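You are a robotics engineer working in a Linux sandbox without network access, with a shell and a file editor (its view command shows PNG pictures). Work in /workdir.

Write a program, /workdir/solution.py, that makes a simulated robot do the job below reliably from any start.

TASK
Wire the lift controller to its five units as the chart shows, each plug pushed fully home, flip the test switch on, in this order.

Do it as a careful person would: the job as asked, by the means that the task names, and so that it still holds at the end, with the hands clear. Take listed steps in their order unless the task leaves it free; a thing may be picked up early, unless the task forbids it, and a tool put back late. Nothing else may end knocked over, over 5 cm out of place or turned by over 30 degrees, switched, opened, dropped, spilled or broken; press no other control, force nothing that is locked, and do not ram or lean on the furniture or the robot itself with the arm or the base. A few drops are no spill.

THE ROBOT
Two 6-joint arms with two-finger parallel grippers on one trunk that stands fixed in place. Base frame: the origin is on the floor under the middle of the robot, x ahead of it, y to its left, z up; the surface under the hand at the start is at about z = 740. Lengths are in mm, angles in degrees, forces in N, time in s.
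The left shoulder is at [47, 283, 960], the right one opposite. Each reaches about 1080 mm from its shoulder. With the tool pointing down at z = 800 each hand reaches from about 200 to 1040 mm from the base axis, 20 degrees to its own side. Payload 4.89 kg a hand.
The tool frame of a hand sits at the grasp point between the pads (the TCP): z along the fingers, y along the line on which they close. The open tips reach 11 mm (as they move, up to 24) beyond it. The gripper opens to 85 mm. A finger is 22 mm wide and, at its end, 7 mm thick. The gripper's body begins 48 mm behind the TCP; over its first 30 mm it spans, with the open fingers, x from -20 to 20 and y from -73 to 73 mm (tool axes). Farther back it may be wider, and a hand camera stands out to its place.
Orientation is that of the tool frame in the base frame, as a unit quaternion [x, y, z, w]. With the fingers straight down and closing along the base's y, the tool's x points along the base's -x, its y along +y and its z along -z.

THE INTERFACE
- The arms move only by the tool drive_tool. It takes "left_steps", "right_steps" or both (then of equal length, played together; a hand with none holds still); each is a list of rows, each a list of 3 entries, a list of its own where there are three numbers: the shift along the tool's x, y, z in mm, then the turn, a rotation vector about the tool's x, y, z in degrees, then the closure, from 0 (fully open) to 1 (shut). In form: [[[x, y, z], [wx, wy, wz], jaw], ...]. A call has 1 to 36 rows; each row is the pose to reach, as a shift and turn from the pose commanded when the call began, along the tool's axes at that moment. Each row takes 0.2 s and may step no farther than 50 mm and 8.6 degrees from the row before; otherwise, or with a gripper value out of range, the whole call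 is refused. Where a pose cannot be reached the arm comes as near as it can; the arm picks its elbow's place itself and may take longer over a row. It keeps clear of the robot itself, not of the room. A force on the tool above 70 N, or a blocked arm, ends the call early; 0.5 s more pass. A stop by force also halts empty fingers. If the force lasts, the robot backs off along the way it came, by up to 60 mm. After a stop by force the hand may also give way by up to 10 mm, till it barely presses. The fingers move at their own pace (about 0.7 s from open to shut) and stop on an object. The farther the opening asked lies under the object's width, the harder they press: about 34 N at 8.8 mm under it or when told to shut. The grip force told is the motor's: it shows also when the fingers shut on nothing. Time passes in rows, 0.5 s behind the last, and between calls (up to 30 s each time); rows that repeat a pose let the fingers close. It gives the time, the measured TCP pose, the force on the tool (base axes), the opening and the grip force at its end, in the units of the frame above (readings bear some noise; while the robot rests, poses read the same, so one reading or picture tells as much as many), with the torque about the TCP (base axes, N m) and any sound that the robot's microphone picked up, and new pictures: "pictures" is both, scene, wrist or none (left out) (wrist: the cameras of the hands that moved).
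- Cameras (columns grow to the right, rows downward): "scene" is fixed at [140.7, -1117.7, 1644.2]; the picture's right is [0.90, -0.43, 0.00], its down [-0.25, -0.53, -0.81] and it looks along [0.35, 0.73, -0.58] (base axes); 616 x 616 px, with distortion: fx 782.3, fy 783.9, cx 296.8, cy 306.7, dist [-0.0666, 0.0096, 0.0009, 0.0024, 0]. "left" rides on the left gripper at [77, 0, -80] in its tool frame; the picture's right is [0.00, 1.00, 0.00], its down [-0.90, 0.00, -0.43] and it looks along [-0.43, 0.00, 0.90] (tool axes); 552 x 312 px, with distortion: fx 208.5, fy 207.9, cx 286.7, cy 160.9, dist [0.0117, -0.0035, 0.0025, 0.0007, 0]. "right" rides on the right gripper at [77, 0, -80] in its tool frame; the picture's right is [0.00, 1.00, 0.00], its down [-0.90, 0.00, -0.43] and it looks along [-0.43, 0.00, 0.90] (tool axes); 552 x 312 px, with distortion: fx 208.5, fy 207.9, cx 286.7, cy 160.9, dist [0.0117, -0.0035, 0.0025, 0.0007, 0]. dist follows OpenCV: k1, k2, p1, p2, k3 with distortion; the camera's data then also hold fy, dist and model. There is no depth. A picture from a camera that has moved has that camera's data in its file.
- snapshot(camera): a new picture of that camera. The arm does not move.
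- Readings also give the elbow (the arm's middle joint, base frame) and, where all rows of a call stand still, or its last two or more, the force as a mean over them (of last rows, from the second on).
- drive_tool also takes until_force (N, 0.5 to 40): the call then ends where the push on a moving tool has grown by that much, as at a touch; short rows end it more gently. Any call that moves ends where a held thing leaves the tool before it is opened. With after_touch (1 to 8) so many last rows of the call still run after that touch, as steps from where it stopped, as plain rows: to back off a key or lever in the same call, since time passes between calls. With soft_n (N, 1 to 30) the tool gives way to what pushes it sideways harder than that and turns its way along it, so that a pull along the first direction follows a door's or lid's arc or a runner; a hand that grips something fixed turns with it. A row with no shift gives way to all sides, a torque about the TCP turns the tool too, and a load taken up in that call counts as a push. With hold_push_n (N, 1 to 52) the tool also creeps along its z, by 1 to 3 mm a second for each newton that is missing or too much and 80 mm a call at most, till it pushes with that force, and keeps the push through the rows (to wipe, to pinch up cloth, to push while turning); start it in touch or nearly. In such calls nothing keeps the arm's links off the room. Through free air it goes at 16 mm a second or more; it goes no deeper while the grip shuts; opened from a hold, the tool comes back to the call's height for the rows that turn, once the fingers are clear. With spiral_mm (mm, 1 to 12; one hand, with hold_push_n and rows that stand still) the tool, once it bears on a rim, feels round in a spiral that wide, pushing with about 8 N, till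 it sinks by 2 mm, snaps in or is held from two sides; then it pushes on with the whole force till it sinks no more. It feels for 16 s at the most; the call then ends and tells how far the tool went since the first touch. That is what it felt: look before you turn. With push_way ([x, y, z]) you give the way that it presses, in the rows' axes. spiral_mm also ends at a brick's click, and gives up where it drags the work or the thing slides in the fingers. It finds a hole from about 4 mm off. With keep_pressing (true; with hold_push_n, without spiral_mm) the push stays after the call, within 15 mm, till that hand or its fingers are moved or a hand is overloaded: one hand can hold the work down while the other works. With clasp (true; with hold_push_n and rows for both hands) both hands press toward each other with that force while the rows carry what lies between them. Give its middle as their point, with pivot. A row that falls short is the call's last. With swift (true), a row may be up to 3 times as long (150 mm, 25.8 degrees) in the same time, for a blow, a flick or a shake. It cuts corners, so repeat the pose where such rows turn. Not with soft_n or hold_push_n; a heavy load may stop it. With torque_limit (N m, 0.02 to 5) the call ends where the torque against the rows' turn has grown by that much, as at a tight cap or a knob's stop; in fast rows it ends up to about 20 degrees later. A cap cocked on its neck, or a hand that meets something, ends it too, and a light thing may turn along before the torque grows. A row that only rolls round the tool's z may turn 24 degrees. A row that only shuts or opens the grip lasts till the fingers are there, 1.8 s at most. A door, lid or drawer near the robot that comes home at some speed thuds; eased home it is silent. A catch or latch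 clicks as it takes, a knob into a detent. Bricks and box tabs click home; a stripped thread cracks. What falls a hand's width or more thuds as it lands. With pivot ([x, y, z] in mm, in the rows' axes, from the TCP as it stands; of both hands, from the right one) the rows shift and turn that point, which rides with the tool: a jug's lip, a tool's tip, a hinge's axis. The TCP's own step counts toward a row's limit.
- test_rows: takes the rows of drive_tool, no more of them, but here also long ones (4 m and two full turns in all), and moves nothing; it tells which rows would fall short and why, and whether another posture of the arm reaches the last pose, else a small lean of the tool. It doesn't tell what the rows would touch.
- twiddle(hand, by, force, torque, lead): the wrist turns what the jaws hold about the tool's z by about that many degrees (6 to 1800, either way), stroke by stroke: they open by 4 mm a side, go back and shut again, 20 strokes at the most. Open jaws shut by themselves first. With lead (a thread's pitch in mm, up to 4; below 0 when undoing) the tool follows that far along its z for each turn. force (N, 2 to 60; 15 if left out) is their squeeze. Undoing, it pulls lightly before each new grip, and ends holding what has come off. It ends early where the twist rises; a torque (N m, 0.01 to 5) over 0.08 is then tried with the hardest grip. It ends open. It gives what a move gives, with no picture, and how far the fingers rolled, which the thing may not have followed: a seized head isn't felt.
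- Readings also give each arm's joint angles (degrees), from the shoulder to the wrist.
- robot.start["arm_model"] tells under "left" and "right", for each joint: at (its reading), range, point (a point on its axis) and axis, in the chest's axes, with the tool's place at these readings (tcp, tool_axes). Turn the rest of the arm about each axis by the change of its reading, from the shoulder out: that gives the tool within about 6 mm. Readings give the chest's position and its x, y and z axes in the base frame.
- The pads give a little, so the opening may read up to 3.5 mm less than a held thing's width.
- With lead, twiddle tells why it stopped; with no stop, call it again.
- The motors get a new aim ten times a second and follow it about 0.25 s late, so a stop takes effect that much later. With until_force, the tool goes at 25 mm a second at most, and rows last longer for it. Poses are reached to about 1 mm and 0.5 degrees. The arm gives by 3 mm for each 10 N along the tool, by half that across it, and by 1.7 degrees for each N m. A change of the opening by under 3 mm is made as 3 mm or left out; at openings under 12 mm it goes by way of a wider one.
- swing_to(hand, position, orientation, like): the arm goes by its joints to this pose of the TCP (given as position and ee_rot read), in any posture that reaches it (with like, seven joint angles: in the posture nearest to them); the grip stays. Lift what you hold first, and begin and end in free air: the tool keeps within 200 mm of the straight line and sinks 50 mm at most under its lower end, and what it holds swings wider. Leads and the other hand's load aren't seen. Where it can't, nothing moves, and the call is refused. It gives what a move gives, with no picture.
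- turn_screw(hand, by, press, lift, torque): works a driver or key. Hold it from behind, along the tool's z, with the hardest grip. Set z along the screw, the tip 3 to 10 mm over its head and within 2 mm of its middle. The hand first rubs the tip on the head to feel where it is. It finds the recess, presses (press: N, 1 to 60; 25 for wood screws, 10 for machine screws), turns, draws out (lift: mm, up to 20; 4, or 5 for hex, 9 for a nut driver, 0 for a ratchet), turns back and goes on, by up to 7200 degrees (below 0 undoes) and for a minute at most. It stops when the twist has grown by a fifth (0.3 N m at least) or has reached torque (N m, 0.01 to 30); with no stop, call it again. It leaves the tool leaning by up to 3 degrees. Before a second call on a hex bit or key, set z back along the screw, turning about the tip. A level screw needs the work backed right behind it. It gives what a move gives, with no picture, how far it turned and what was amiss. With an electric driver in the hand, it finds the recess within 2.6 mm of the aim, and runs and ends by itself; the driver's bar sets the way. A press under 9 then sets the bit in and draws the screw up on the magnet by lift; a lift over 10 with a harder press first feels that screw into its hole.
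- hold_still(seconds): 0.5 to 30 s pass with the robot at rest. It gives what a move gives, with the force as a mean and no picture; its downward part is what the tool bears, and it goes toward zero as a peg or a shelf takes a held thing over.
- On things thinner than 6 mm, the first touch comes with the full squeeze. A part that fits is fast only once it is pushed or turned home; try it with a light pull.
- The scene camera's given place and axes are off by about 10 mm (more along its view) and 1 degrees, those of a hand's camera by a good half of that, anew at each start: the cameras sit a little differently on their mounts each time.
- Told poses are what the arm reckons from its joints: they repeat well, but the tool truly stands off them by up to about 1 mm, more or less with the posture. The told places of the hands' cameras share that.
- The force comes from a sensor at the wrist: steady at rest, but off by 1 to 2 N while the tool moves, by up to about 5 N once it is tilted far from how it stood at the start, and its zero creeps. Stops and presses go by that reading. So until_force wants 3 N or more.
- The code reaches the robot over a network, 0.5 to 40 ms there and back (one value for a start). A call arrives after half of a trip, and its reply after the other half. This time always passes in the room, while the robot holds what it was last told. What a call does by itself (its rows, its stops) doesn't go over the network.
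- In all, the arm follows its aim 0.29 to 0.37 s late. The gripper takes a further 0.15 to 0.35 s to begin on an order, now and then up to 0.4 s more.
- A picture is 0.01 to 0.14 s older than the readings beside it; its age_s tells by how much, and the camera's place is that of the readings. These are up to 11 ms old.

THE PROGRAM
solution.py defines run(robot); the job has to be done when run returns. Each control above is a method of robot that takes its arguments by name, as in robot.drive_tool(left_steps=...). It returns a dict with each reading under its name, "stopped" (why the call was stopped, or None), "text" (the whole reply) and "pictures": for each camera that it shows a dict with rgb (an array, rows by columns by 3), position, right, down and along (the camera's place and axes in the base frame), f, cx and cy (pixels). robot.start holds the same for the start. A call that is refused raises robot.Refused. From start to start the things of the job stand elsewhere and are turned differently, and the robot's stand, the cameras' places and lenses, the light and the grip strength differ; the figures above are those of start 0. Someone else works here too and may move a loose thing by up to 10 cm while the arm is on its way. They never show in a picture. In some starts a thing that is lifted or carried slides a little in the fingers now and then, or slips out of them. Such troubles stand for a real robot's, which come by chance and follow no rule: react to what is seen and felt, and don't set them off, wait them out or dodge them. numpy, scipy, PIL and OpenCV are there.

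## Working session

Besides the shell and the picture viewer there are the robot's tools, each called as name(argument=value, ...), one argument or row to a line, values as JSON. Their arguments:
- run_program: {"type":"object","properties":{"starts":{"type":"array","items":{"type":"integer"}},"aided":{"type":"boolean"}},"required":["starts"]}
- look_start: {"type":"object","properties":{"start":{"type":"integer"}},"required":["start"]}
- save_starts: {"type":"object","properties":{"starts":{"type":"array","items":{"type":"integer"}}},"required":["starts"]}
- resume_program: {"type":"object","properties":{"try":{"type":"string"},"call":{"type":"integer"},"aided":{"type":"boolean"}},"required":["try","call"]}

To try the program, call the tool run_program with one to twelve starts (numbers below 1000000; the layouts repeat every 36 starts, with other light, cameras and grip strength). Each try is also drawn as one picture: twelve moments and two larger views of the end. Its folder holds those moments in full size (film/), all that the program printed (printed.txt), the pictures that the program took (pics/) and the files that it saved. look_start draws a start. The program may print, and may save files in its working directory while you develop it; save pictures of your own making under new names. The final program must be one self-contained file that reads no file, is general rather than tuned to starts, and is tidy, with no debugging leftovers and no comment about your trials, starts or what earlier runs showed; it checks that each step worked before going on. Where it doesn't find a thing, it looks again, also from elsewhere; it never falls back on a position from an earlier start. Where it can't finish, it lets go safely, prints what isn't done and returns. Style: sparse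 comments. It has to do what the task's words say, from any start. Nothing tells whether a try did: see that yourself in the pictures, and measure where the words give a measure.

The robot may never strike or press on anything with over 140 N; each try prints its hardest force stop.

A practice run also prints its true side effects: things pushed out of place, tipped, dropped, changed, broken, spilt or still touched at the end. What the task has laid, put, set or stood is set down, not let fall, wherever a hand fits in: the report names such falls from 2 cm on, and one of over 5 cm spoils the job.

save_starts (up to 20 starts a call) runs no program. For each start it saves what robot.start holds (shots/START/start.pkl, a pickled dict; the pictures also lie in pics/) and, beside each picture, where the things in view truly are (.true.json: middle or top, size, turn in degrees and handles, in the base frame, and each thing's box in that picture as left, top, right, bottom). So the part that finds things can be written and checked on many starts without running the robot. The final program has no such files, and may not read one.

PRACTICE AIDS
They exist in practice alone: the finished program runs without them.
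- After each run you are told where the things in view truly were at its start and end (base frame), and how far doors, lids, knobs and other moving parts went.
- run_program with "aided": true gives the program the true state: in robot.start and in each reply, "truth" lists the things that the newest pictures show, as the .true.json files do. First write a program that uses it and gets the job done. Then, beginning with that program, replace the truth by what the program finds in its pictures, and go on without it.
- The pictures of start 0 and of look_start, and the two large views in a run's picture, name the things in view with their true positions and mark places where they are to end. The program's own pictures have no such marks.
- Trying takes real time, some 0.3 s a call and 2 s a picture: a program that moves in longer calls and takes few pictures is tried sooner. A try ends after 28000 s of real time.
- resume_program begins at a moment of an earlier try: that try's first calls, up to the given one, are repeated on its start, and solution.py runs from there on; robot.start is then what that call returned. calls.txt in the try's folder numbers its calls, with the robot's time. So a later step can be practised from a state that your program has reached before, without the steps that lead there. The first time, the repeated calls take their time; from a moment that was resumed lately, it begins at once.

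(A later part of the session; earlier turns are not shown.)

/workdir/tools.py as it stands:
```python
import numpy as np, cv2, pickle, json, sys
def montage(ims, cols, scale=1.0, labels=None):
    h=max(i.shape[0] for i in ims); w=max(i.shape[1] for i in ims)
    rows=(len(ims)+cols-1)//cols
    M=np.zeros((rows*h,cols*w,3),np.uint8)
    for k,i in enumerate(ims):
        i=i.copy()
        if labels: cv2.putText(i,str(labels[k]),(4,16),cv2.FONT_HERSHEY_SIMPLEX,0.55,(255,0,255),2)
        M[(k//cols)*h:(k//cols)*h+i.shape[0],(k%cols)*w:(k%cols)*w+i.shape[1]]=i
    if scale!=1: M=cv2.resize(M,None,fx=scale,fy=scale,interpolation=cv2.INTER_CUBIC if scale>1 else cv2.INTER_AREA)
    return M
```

View /workdir/tmp/a.png

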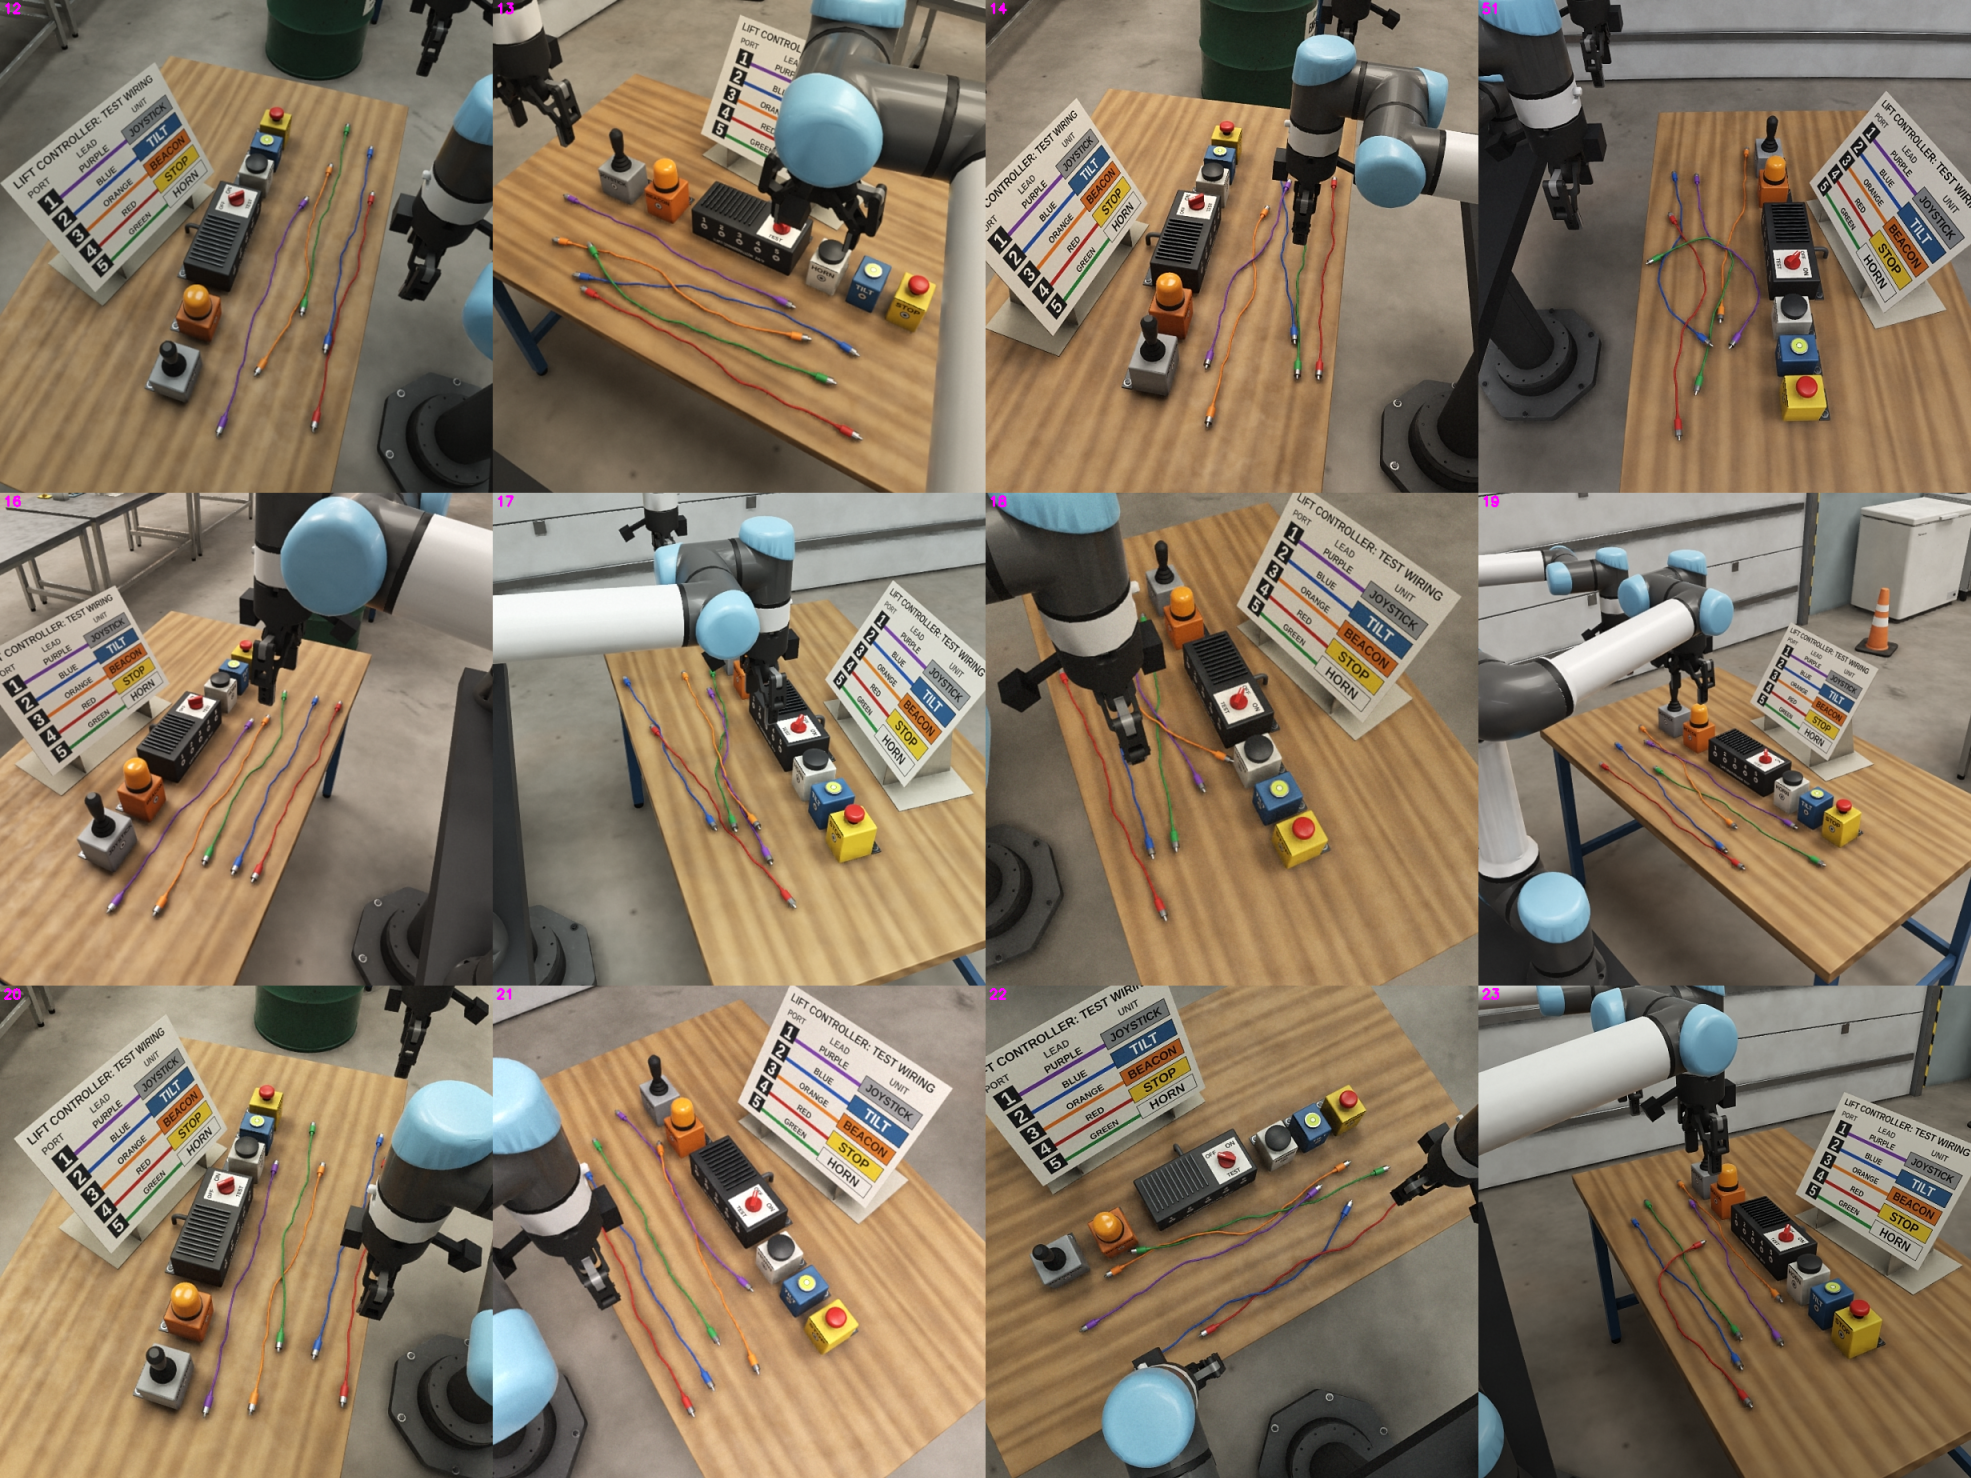

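View /workdir/tmp/b.png

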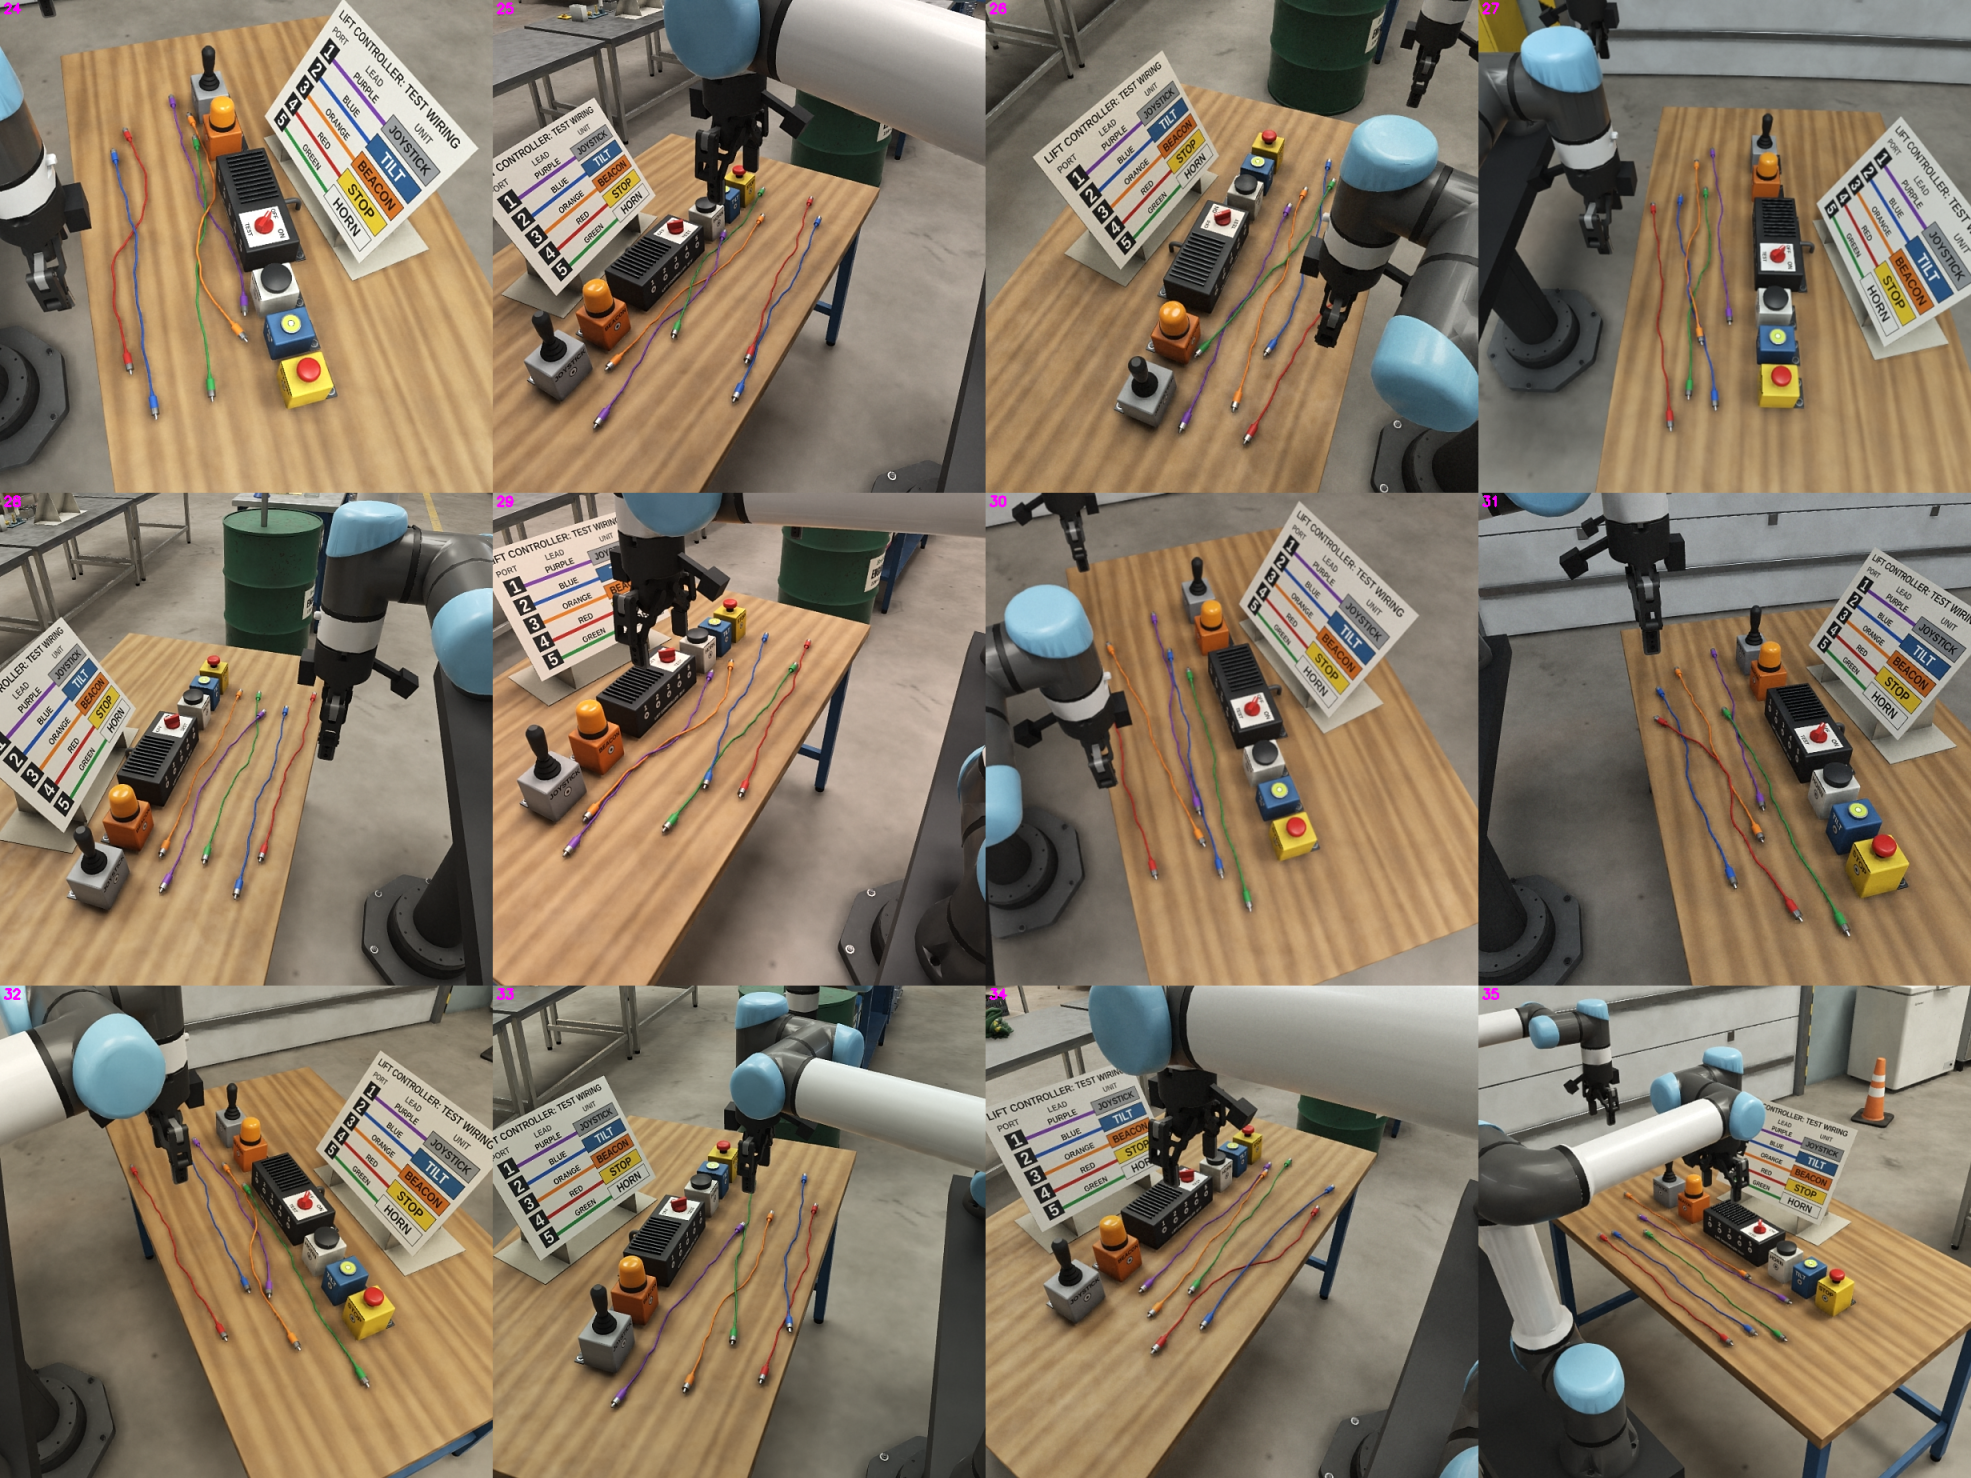

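```bash
cd /workdir; cat > base.py <<'E'
import numpy as np, cv2, pickle, time
from scipy.spatial.transform import Rotation as Rot

def R_down(yaw=0.0, pitch=0.0):
    """yaw about base z; pitch>0 leans the fingers to point ahead."""
    return Rot.from_euler('z', yaw, degrees=True) * Rot.from_euler('y', -pitch, degrees=True) * Rot.from_quat([0, 1, 0, 0])

class Arm:
    def __init__(s, robot, side, st):
        s.robot, s.side, s.st, s.jaw = robot, side, st, 0.0
    @property
    def p(s): return np.array(s.st['r'][s.side + '_position'], float)
    @property
    def R(s): return Rot.from_quat(s.st['r'][s.side + '_ee_rot'])
    @property
    def F(s): return np.array(s.st['r'][s.side + '_wrist_force'], float)
    @property
    def gap(s): return s.st['r'][s.side + '_finger_gap']
    def drive(s, rows, **kw):
        r = s.robot.drive_tool(**{s.side + '_steps': rows}, **kw)
        s.st['r'] = r
        return r
    def move(s, p=None, R=None, jaw=None, step=45, hold=0, **kw):
        p = s.p if p is None else np.array(p, float); R = s.R if R is None else R
        if jaw is not None: s.jaw = jaw
        d = s.R.inv().apply(p - s.p); w = np.degrees((s.R.inv() * R).as_rotvec())
        n = int(max(1, np.ceil(np.linalg.norm(d) / step), np.ceil(np.linalg.norm(w) / 8.3)))
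        rows = [[(d * k / n).tolist(), (w * k / n).tolist(), s.jaw] for k in range(1, n + 1)]
        rows += [rows[-1]] * hold
        return s.drive(rows, **kw)
E
cat > exp.py <<'E'
def run(robot):
    st = {'r': robot.start}
    L, Rr = Arm(robot, 'left', st), Arm(robot, 'right', st)
    log = []
    def keep(r, tag):
        log.append((tag, {k: v for k, v in r.items()}))
        print(tag, r['text'].replace('\n', ' | ')[:600])
    t=time.time()
    sw = np.array([815., -125, 833])
    keep(L.move([450, 450, 1100], R_down()), 'park')
    keep(Rr.move([680, -75, 900], R_down(), pictures='wrist'), 'a')
    keep(Rr.move([700, -75, 820], R_down(), pictures='both'), 'b')
    keep(Rr.move([700, -75, 820], R_down(0, 25), pictures='wrist'), 'c')
    keep(Rr.move([700, -300, 820], R_down(0, 25), pictures='wrist'), 'd')
    keep(Rr.move([700, -300, 950], R_down(0, 0)), 'e')
    keep(Rr.move([815, -125, 900], R_down(0, 0), pictures='both'), 'f')
    keep(Rr.move([800, -75, 1000], R_down(0, 25), pictures='wrist'), 'g')
    keep(Rr.move([617, -372, 900], R_down(-90, 0), pictures='wrist'), 'h')
    keep(Rr.move([617, -372, 790], R_down(-90, 0), pictures='both'), 'i')
    keep(Rr.move([617, -372, 790], R_down(-90, 0), jaw=0.6, hold=3, pictures='wrist'), 'j')
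    keep(L.move([700, 200, 820], R_down(0, 25), pictures='wrist'), 'k')
    print('real', time.time()-t)
    pickle.dump(log, open('log.pkl', 'wb'))
E
cat base.py exp.py > solution.py
```

```text
(no output)
```

run_program(
  starts=[0],
  aided=true,
)

```text
start 0: the program ran to its end; ended at 26 s after 12 calls; force stops 0; side effects: none; picture: runs/003_start0/film.png
truly, at the start (base frame, mm): red lead middle [490.0, -179.0, 743.0]; red plug middle [479.0, 114.0, 747.0], turned 9.0 degrees; red plug middle [500.0, -473.0, 747.0], turned 5.0 degrees; blue lead middle [514.0, -6.0, 743.0]; blue plug middle [501.0, 287.0, 747.0], turned 11.0 degrees; blue plug middle [525.0, -300.0, 747.0], turned 4.0 degrees; green lead middle [674.0, -237.0, 744.0]; green plug middle [624.0, 50.0, 747.0], turned -1.0 degrees; green plug middle [730.0, -525.0, 747.0], turned -171.0 degrees; orange lead middle [672.0, -84.0, 743.0]; orange plug middle [617.0, -372.0, 747.0], turned -4.0 degrees; orange plug middle [726.0, 203.0, 747.0], turned -9.0 degrees; purple lead middle [661.0, 75.0, 744.0]; purple plug middle [664.0, -211.0, 748.0], turned -162.0 degrees; purple plug middle [688.0, 364.0, 747.0], turned 0.0 degrees; test switch middle [815.0, -125.0, 833.0], turned to 0.0 degrees (shut 0.0, open 90.0)
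truly, at the end (base frame, mm): red lead middle [490.0, -179.0, 743.0]; red plug middle [479.0, 114.0, 747.0], turned 9.0 degrees; red plug middle [500.0, -473.0, 747.0], turned 5.0 degrees; blue lead middle [514.0, -6.0, 743.0]; blue plug middle [525.0, -300.0, 747.0], turned 4.0 degrees; green lead middle [674.0, -237.0, 744.0]; green plug middle [730.0, -525.0, 747.0], turned -171.0 degrees; orange lead middle [672.0, -84.0, 743.0]; orange plug middle [617.0, -372.0, 747.0], turned -4.0 degrees; orange plug middle [726.0, 203.0, 747.0], turned -9.0 degrees; purple lead middle [661.0, 75.0, 744.0]; purple plug middle [688.0, 364.0, 747.0], turned 0.0 degrees
truly, parts that move: test switch turns from 0 (shut) to 90 (open) degrees: 0 at the start, 0 to 0 on the way, 0 at the end
ngles: [17.9, 36.3, 0.0, 72.1, 132.1, 97.5, 16.1] | right_elbow
h clock: 20.3 | left_position: [449.6, 450.1, 1100.3] | left_ee_rot: [0.0, 1.0, 0.0, 0.0] | left_wrist_force: [0.0, -0.8, -0.2] | left_torque: [0.11, -0.01, 0.0] | left_finger_gap: 85.2 | left_grasp_force: 0.1 | left_joint angles: [-24.5, -17.0, 0.0, 110.5, 93.5, 90.0, -24.5] | left_elbow: [-50.0, 362.0, 1366.0] | right_position: [616.8, -372.6, 898.6] | right_ee_rot: [0.708, 0.706, 0.003, -0.001] | right_wrist_force: [0.2, -0.1, 0.0] | right_torque: [0.01, 0.06, 0.01] | right_finger_gap: 85.2 | right_grasp_force: 0.1 | right_joint angles: [-9.1, 16.7, 0.0, 108.7, 125.5, 89.7, 80.9] | right_elbo
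i clock: 21.7 | left_position: [449.5, 450.2, 1100.4] | left_ee_rot: [0.0, 1.0, 0.0, 0.0] | left_wrist_force: [0.5, -0.1, -0.6] | left_torque: [0.02, 0.07, -0.02] | left_finger_gap: 85.2 | left_grasp_force: 0.1 | left_joint angles: [-24.5, -17.0, 0.0, 110.5, 93.5, 90.0, -24.5] | left_elbow: [-50.0, 362.0, 1366.0] | right_position: [616.9, -372.1, 789.7] | right_ee_rot: [0.706, 0.708, -0.003, 0.0] | right_wrist_force: [-0.4, 0.1, 0.0] | right_torque: [-0.02, -0.06, 0.01] | right_finger_gap: 85.2 | right_grasp_force: 0.1 | right_joint angles: [-8.8, 27.6, 0.0, 113.4, 140.8, 90.3, 81.1] | right_elb
j clock: 23.2 | left_position: [449.5, 450.1, 1100.4] | left_ee_rot: [0.0, 1.0, 0.0, 0.0] | left_wrist_force: [0.5, 0.0, -0.6] | left_mean force: [0.52, 0.08, -0.6] | left_torque: [0.0, 0.09, -0.01] | left_finger_gap: 85.2 | left_grasp_force: 0.0 | left_joint angles: [-24.5, -17.0, 0.0, 110.5, 93.5, 90.0, -24.5] | left_elbow: [-50.0, 362.0, 1366.0] | right_position: [617.1, -372.1, 790.9] | right_ee_rot: [0.706, 0.708, 0.001, -0.001] | right_wrist_force: [0.3, -0.1, -0.2] | right_mean force: [-0.05, 0.01, -0.14] | right_torque: [0.02, 0.03, -0.01] | right_finger_gap: 34.3 | right_grasp_force: 0.
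k clock: 26.0 | left_position: [700.1, 199.3, 819.1] | left_ee_rot: [0.0, 0.977, 0.002, 0.213] | left_wrist_force: [-1.2, -0.2, -1.3] | left_torque: [0.03, -0.22, -0.01] | left_finger_gap: 85.2 | left_grasp_force: 0.1 | left_joint angles: [9.0, 34.4, 0.0, 108.6, 167.2, 94.0, 8.3] | left_elbow: [295.9, 374.9, 1311.0] | right_position: [617.1, -372.2, 790.9] | right_ee_rot: [0.706, 0.708, 0.001, -0.001] | right_wrist_force: [0.2, 0.1, -0.5] | right_torque: [-0.02, 0.03, -0.01] | right_finger_gap: 34.3 | right_grasp_force: 0.1 | right_joint angles: [-9.0, 27.4, 0.0, 113.5, 140.9, 89.8, 80.9] | righ
real 26.034485340118408
```

```bash
cd /workdir; ls -R runs | head -80; cat runs/003_start0/calls.txt | cut -c1-200; python3 -c "
import pickle
L=pickle.load(open('runs/003_start0/log.pkl','rb'))
print(L[10][1]['text']); print(L[10][1].keys())"
```

```text
runs:
003_start0

runs/003_start0:
calls.txt
film
film.png
log.pkl
pics
printed.txt
solution.py

runs/003_start0/film:
00_0s.png
01_5s.png
02_5s.png
03_7s.png
04_12s.png
05_12s.png
06_15s.png
07_15s.png
08_20s.png
09_22s.png
10_22s.png
11_26s.png

runs/003_start0/pics:
000_left.json
000_left.png
000_right.json
000_right.png
000_scene.json
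000_scene.png
002_right.json
002_right.png
004_right.json
004_right.png
004_scene.json
004_scene.png
005_right.json
005_right.png
006_right.json
006_right.png
009_right.json
009_right.png
009_scene.json
009_scene.png
010_right.json
010_right.png
011_right.json
011_right.png
013_right.json
013_right.png
013_scene.json
013_scene.png
014_right.json
014_right.png
015_left.json
015_left.png
1 1.8 s drive_tool
2 5.1 s drive_tool
3 7.0 s drive_tool
4 8.5 s drive_tool
5 11.0 s drive_tool
6 12.4 s drive_tool
7 14.9 s drive_tool
8 17.2 s drive_tool
9 20.3 s drive_tool
10 21.7 s drive_tool
11 23.2 s drive_tool
12 26.0 s drive_tool
clock: 23.2
left_position: [449.5, 450.1, 1100.4]
left_ee_rot: [0.0, 1.0, 0.0, 0.0]
left_wrist_force: [0.5, 0.0, -0.6]
left_mean force: [0.52, 0.08, -0.6]
left_torque: [0.0, 0.09, -0.01]
left_finger_gap: 85.2
left_grasp_force: 0.0
left_joint angles: [-24.5, -17.0, 0.0, 110.5, 93.5, 90.0, -24.5]
left_elbow: [-50.0, 362.0, 1366.0]
right_position: [617.1, -372.1, 790.9]
right_ee_rot: [0.706, 0.708, 0.001, -0.001]
right_wrist_force: [0.3, -0.1, -0.2]
right_mean force: [-0.05, 0.01, -0.14]
right_torque: [0.02, 0.03, -0.01]
right_finger_gap: 34.3
right_grasp_force: 0.0
right_joint angles: [-9.0, 27.4, 0.0, 113.5, 140.9, 89.8, 80.9]
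right_elbow: [253.8, -443.9, 1337.0]
right joints allow a turn about the tool's z of: [90.0, -250.0]
chest position: [0.1, -0.1, 960.0]
chest axes: [[1.0, 0.0, 0.0], [0.0, 1.0, 0.0], [0.0, 0.0, 1.0]]
dict_keys(['stopped', 'text', 'clock', 'left_position', 'left_ee_rot', 'left_wrist_force', 'left_mean force', 'left_torque', 'left_finger_gap', 'left_grasp_force', 'left_joint angles', 'left_elbow', 'right_position', 'right_ee_rot', 'right_wrist_force', 'right_mean force', 'right_torque', 'right_finger_gap', 'right_grasp_force', 'right_joint angles', 'right_elbow', "right joints allow a turn about the tool's z of", 'chest position', 'chest axes', 'truth', 'pictures'])
```

View /workdir/runs/003_start0/film.png

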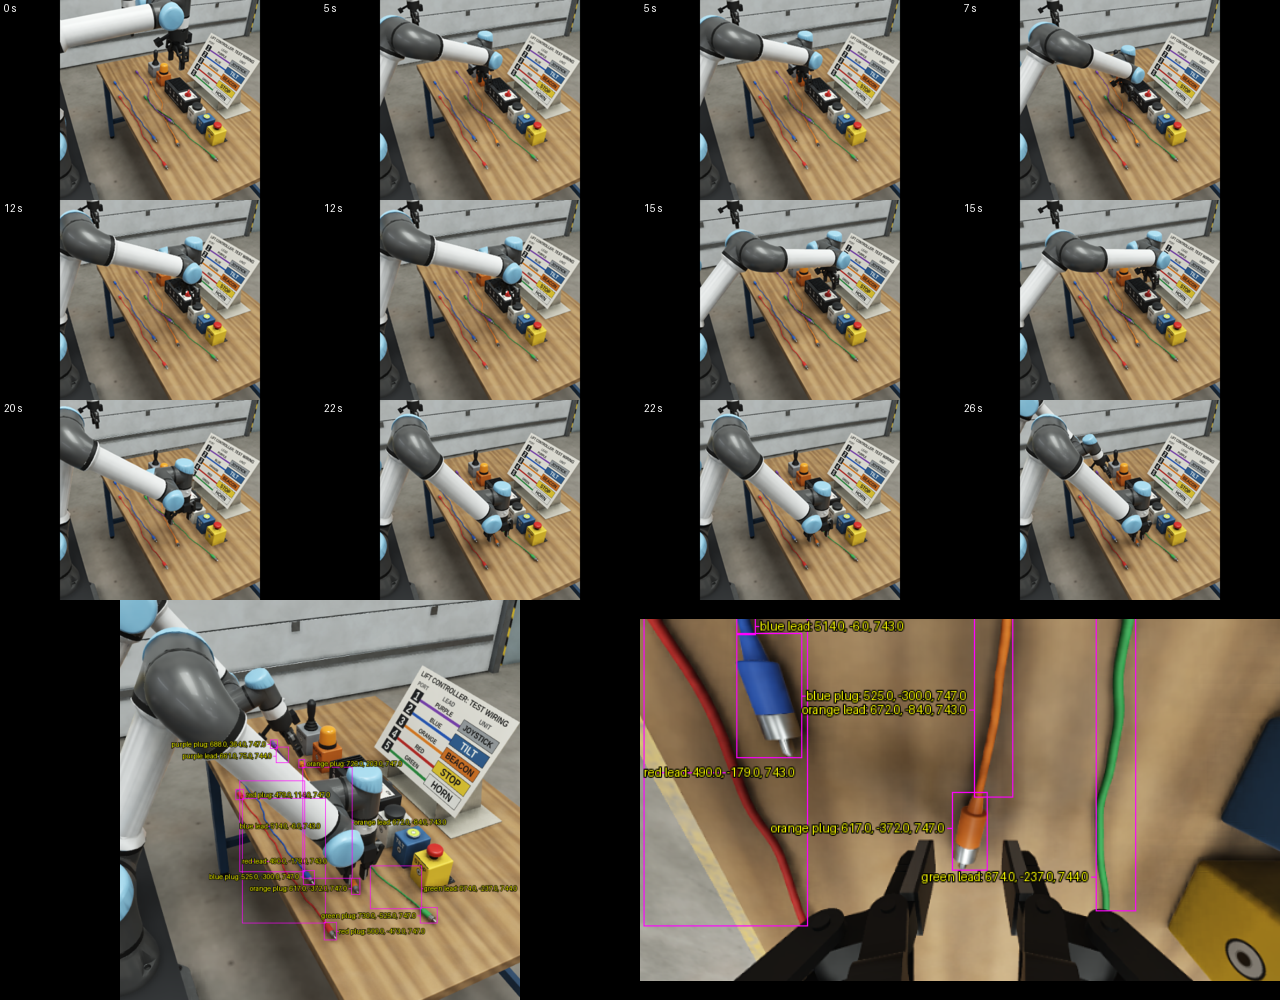

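```bash
cd /workdir; python3 -c "
from tools import *
N=['002_right','004_right','005_right','006_right','009_right','010_right','011_right','015_left']
ims=[cv2.imread(f'runs/003_start0/pics/{n}.png') for n in N]
cv2.imwrite('tmp/a.png',montage(ims,2,1.7,labels=N))
"
```

```text
(no output)
```

View /workdir/tmp/a.png

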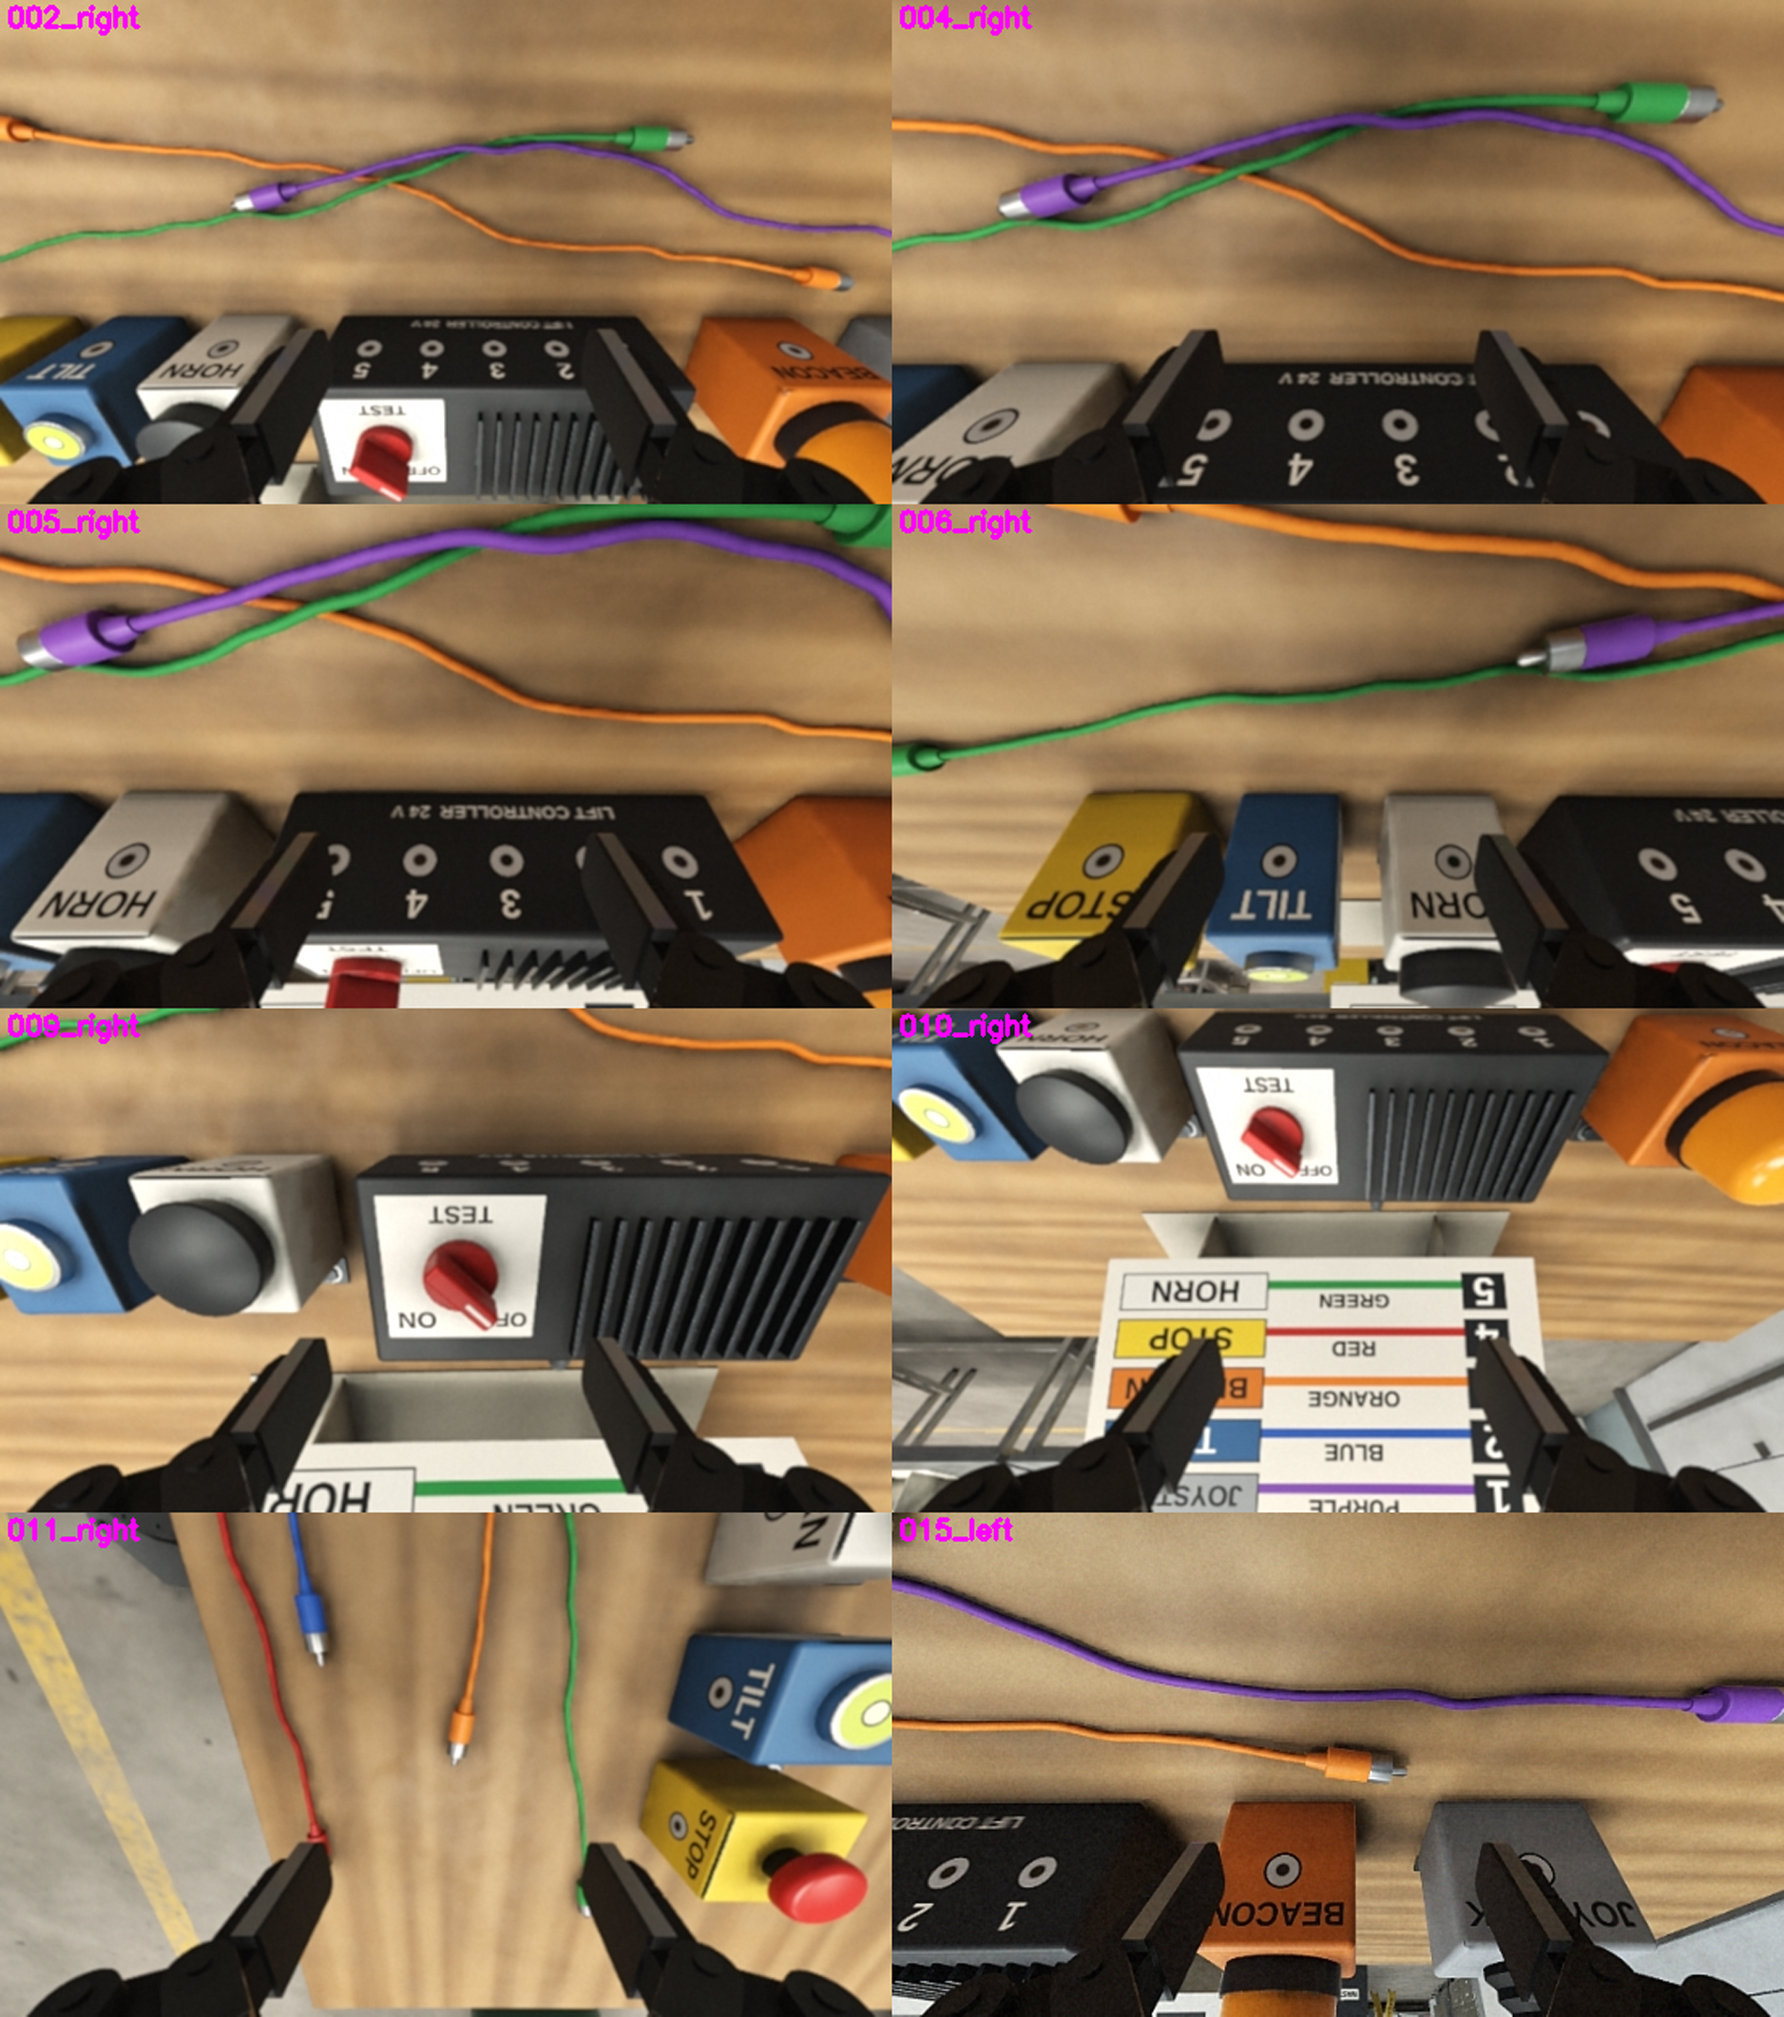

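```bash
cd /workdir; cat >> tools.py <<'E'
def loadpic(path):
    d=json.load(open(path+'.json')); d={k:(np.array(v,float) if isinstance(v,list) else v) for k,v in d.items()}
    d['rgb']=cv2.imread(path+'.png')[:,:,::-1].copy(); return d
def KK(c): return np.array([[c['f'],0,c['cx']],[0,c['fy'],c['cy']],[0,0,1.]])
def RR(c): return np.array([c['right'],c['down'],c['along']]).T
def ray(c,uv):
    n=cv2.undistortPoints(np.array(uv,float).reshape(-1,1,2),KK(c),np.array(c['dist'],float)).reshape(-1,2)
    d=np.c_[n,np.ones(len(n))]@RR(c).T
    return d/np.linalg.norm(d,axis=1)[:,None]
def proj(c,P):
    q=(np.array(P,float).reshape(-1,3)-c['position'])@RR(c)
    return cv2.projectPoints(q,np.zeros(3),np.zeros(3),KK(c),np.array(c['dist'],float))[0].reshape(-1,2)
def tri(obs):
    A=np.zeros((3,3));b=np.zeros(3)
    for c,uv in obs:
        d=ray(c,uv)[0];M=np.eye(3)-np.outer(d,d);A+=M;b+=M@c['position']
    return np.linalg.solve(A,b)
def ortho(c,o,u,v,w,h,res):
    gu,gv=np.meshgrid(np.arange(int(w/res))*res,np.arange(int(h/res))*res)
    P=np.array(o,float)+gu[...,None]*np.array(u,float)+gv[...,None]*np.array(v,float)
    q=(P.reshape(-1,3)-c['position'])@RR(c)
    x,y=q[:,0]/q[:,2],q[:,1]/q[:,2];k1,k2,p1,p2,k3=c['dist'];r2=x*x+y*y;f=1+k1*r2+k2*r2*r2
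    U=c['f']*(x*f+2*p1*x*y+p2*(r2+2*x*x))+c['cx'];V=c['fy']*(y*f+p1*(r2+2*y*y)+2*p2*x*y)+c['cy']
    U[q[:,2]<1]=-9
    return cv2.remap(c['rgb'],U.reshape(gu.shape).astype('f4'),V.reshape(gu.shape).astype('f4'),cv2.INTER_CUBIC)
E
python3 -c "
from tools import *
s=1808/1877*1.7
P={n:loadpic('runs/003_start0/pics/'+n) for n in ['002_right','004_right','005_right','006_right','009_right','010_right','011_right','015_left','013_right']}
org={'002_right':(0,0),'004_right':(552,0),'005_right':(0,312),'006_right':(552,312),'009_right':(0,624),'010_right':(552,624),'011_right':(0,936),'015_left':(552,936)}
def o(n,x,y): return (P[n],(x/s-org[n][0]-.2,y/s-org[n][1]-.2))
np.set_printoptions(precision=1,suppress=True)
print('p5',tri([o('002_right',374,353),o('004_right',1230,430),o('006_right',1680,876),o('010_right',1264,1043)]))
print('p4',tri([o('002_right',437,353),o('004_right',1323,430),o('005_right',426,872),o('006_right',1769,877)]))
print('p3',tri([o('002_right',501,353),o('004_right',1418,430),o('005_right',513,872),o('010_right',1409,1044)]))
print('p1',tri([o('005_right',689,873),o('010_right',1553,1045),o('015_left',1051,1897)]))
print('horn',tri([o('002_right',226,353),o('004_right',1004,431),o('005_right',129,872),o('006_right',1473,873)]))
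print('tilt',tri([o('002_right',97,353),o('006_right',1297,872),o('011_right',730,1715)]))
print('stop',tri([o('006_right',1118,872),o('011_right',688,1850)]))
print('beacon',tri([o('002_right',806,355),o('015_left',1300,1895)]))
a=ortho(P['015_left'],[685,170,747.5],[0,1,0],[1,0,0],70,70,0.1)
b=ortho(P['006_right'],[630,-250,747.5],[0,1,0],[1,0,0],70,70,0.1)
c=ortho(P['015_left'],[775,190,820],[0,-1,0],[0,0,-1],70,70,0.1)
M=montage([a,b,c],3)[:,:,::-1].copy()
for k in range(0,2100,100): cv2.line(M,(k,0),(k,15),(255,255,255))
cv2.imwrite('tmp/a.png',cv2.resize(M,None,fx=.7,fy=.7))
"
```

```text
p5 [ 764.5 -143.2  786.7]
p4 [764.3 -98.6 786.7]
p3 [765.2 -53.1 786. ]
p1 [764.2  36.8 786.2]
horn [ 763.5 -248.6  786.3]
tilt [ 761.3 -336.9  787.4]
stop [ 762.1 -426.8  786.3]
beacon [765.6 162.1 785.7]
```

View /workdir/tmp/a.png

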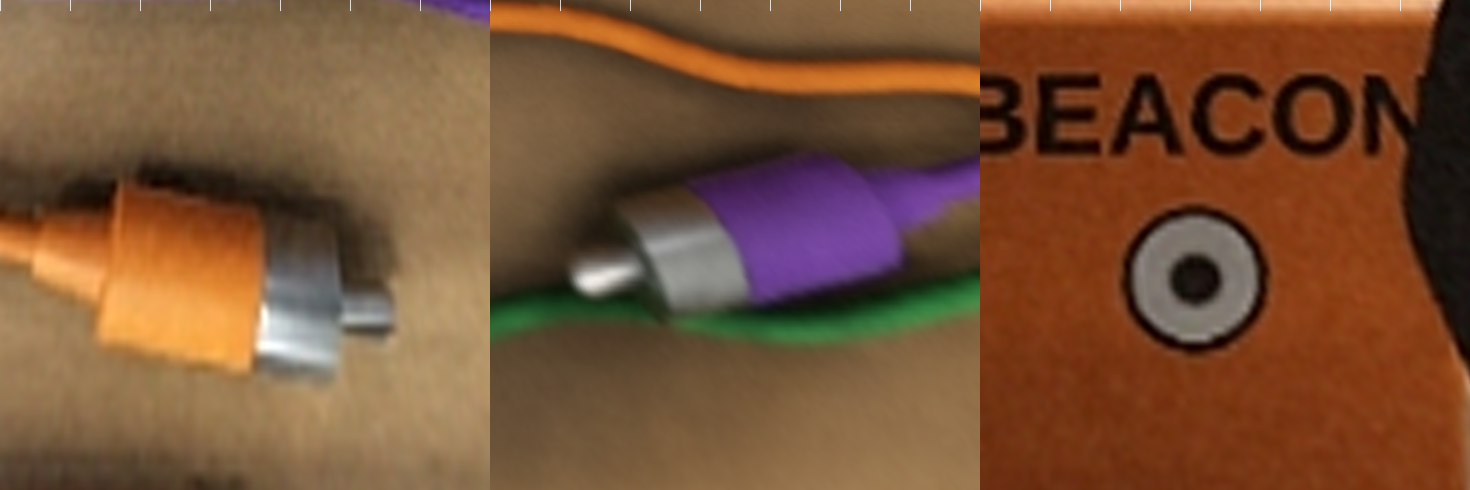

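```bash
cd /workdir; cat > exp.py <<'E'
def run(robot):
    st = {'r': robot.start}
    L, Rr = Arm(robot, 'left', st), Arm(robot, 'right', st)
    log = []
    def keep(r, tag, a=None):
        a = a or Rr
        log.append((tag, {k: v for k, v in r.items()}))
        extra = [l for l in r['text'].split('\n') if not l.startswith(('left_', 'right_', 'chest', 'clock', 'right joints', 'left joints'))]
        print(tag, r['clock'], a.p, 'F', a.F, 'gap', a.gap, r[a.side+'_grasp_force'], r['stopped'], extra)
        if 'truth' in r and r.get('pictures'):
            T = r['truth']; T = T['things'] if isinstance(T, dict) and 'things' in T else T
            try: print('    ', [(t['centre'], t.get('yaw'), t.get('tilt')) for t in T if t['name'] == 'orange plug'], [t['corners'] for t in T if t['name'] == 'orange lead'])
            except Exception as e: print(str(T)[:300])
        pickle.dump(log, open('log.pkl', 'wb'))
    pitch = 20
    yaw = -102
    h = np.array([np.cos(np.radians(yaw)), np.sin(np.radians(yaw)), 0])
    g = np.array([617, -372, 747.5]) - 4 * h
    R = R_down(yaw, pitch)
    tcp = g - R.apply([0, 0, 19])
    keep(Rr.move(tcp + [0, 0, 50], R, jaw=0.62, hold=2), 'above')
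    keep(Rr.move(tcp + [0, 0, 15], R, hold=2, pictures='wrist'), 'low')
    keep(Rr.move(tcp + [0, 0, -8], R, step=2, until_force=4), 'touch')
    keep(Rr.move(Rr.p + [0, 0, 2.5], R, hold=2), 'up')
    keep(Rr.move(jaw=1.0, hold=4, pictures='wrist'), 'closed')
    off = Rr.R.inv().apply(g + 30 * h - Rr.p); print('tip in tool', off)
    keep(Rr.move(Rr.p + [0, 0, 60], R, hold=2, pictures='wrist'), 'lift')
    R = R_down(0, pitch)
    s = np.array([765., -55, 785])
    keep(Rr.move(s - [60, 0, -20] - R.apply(off), R, step=25, hold=2, pictures='both'), 'carry')
    keep(L.move([690, 80, 830], R_down(-70, 35), hold=2), 'L', L)
    keep(Rr.move(s - [6, 0, 0] - R.apply(off), R, step=25, hold=2, pictures='wrist'), 'front')
    keep(robot.snapshot(camera='left'), 'side')
    keep(Rr.move(s + [6, 0, 0] - R.apply(off), R, step=1, until_force=4, pictures='wrist'), 'touch')
    keep(robot.snapshot(camera='left'), 'side')
    way = R.inv().apply([1, 0, 0]).tolist()
    keep(Rr.drive([[[0,0,0],[0,0,0],1.0]]*3, hold_push_n=30, spiral_mm=5, push_way=way, pictures='wrist'), 'spiral')
    keep(robot.snapshot(camera='left'), 'side')
    keep(Rr.drive([[[0,0,0],[0,0,0],1.0]]*8, hold_push_n=48, push_way=way, pictures='wrist'), 'push')
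    keep(robot.snapshot(camera='left'), 'side')
    keep(Rr.drive([[[0,0,0],[0,0,0],0.62]]*4, pictures='wrist'), 'open')
    keep(Rr.move(Rr.p + [-10, 0, 50], R, hold=2, pictures='both'), 'away')
    keep(robot.snapshot(camera='left'), 'side')
E
cat base.py exp.py > solution.py
```

```text
(no output)
```

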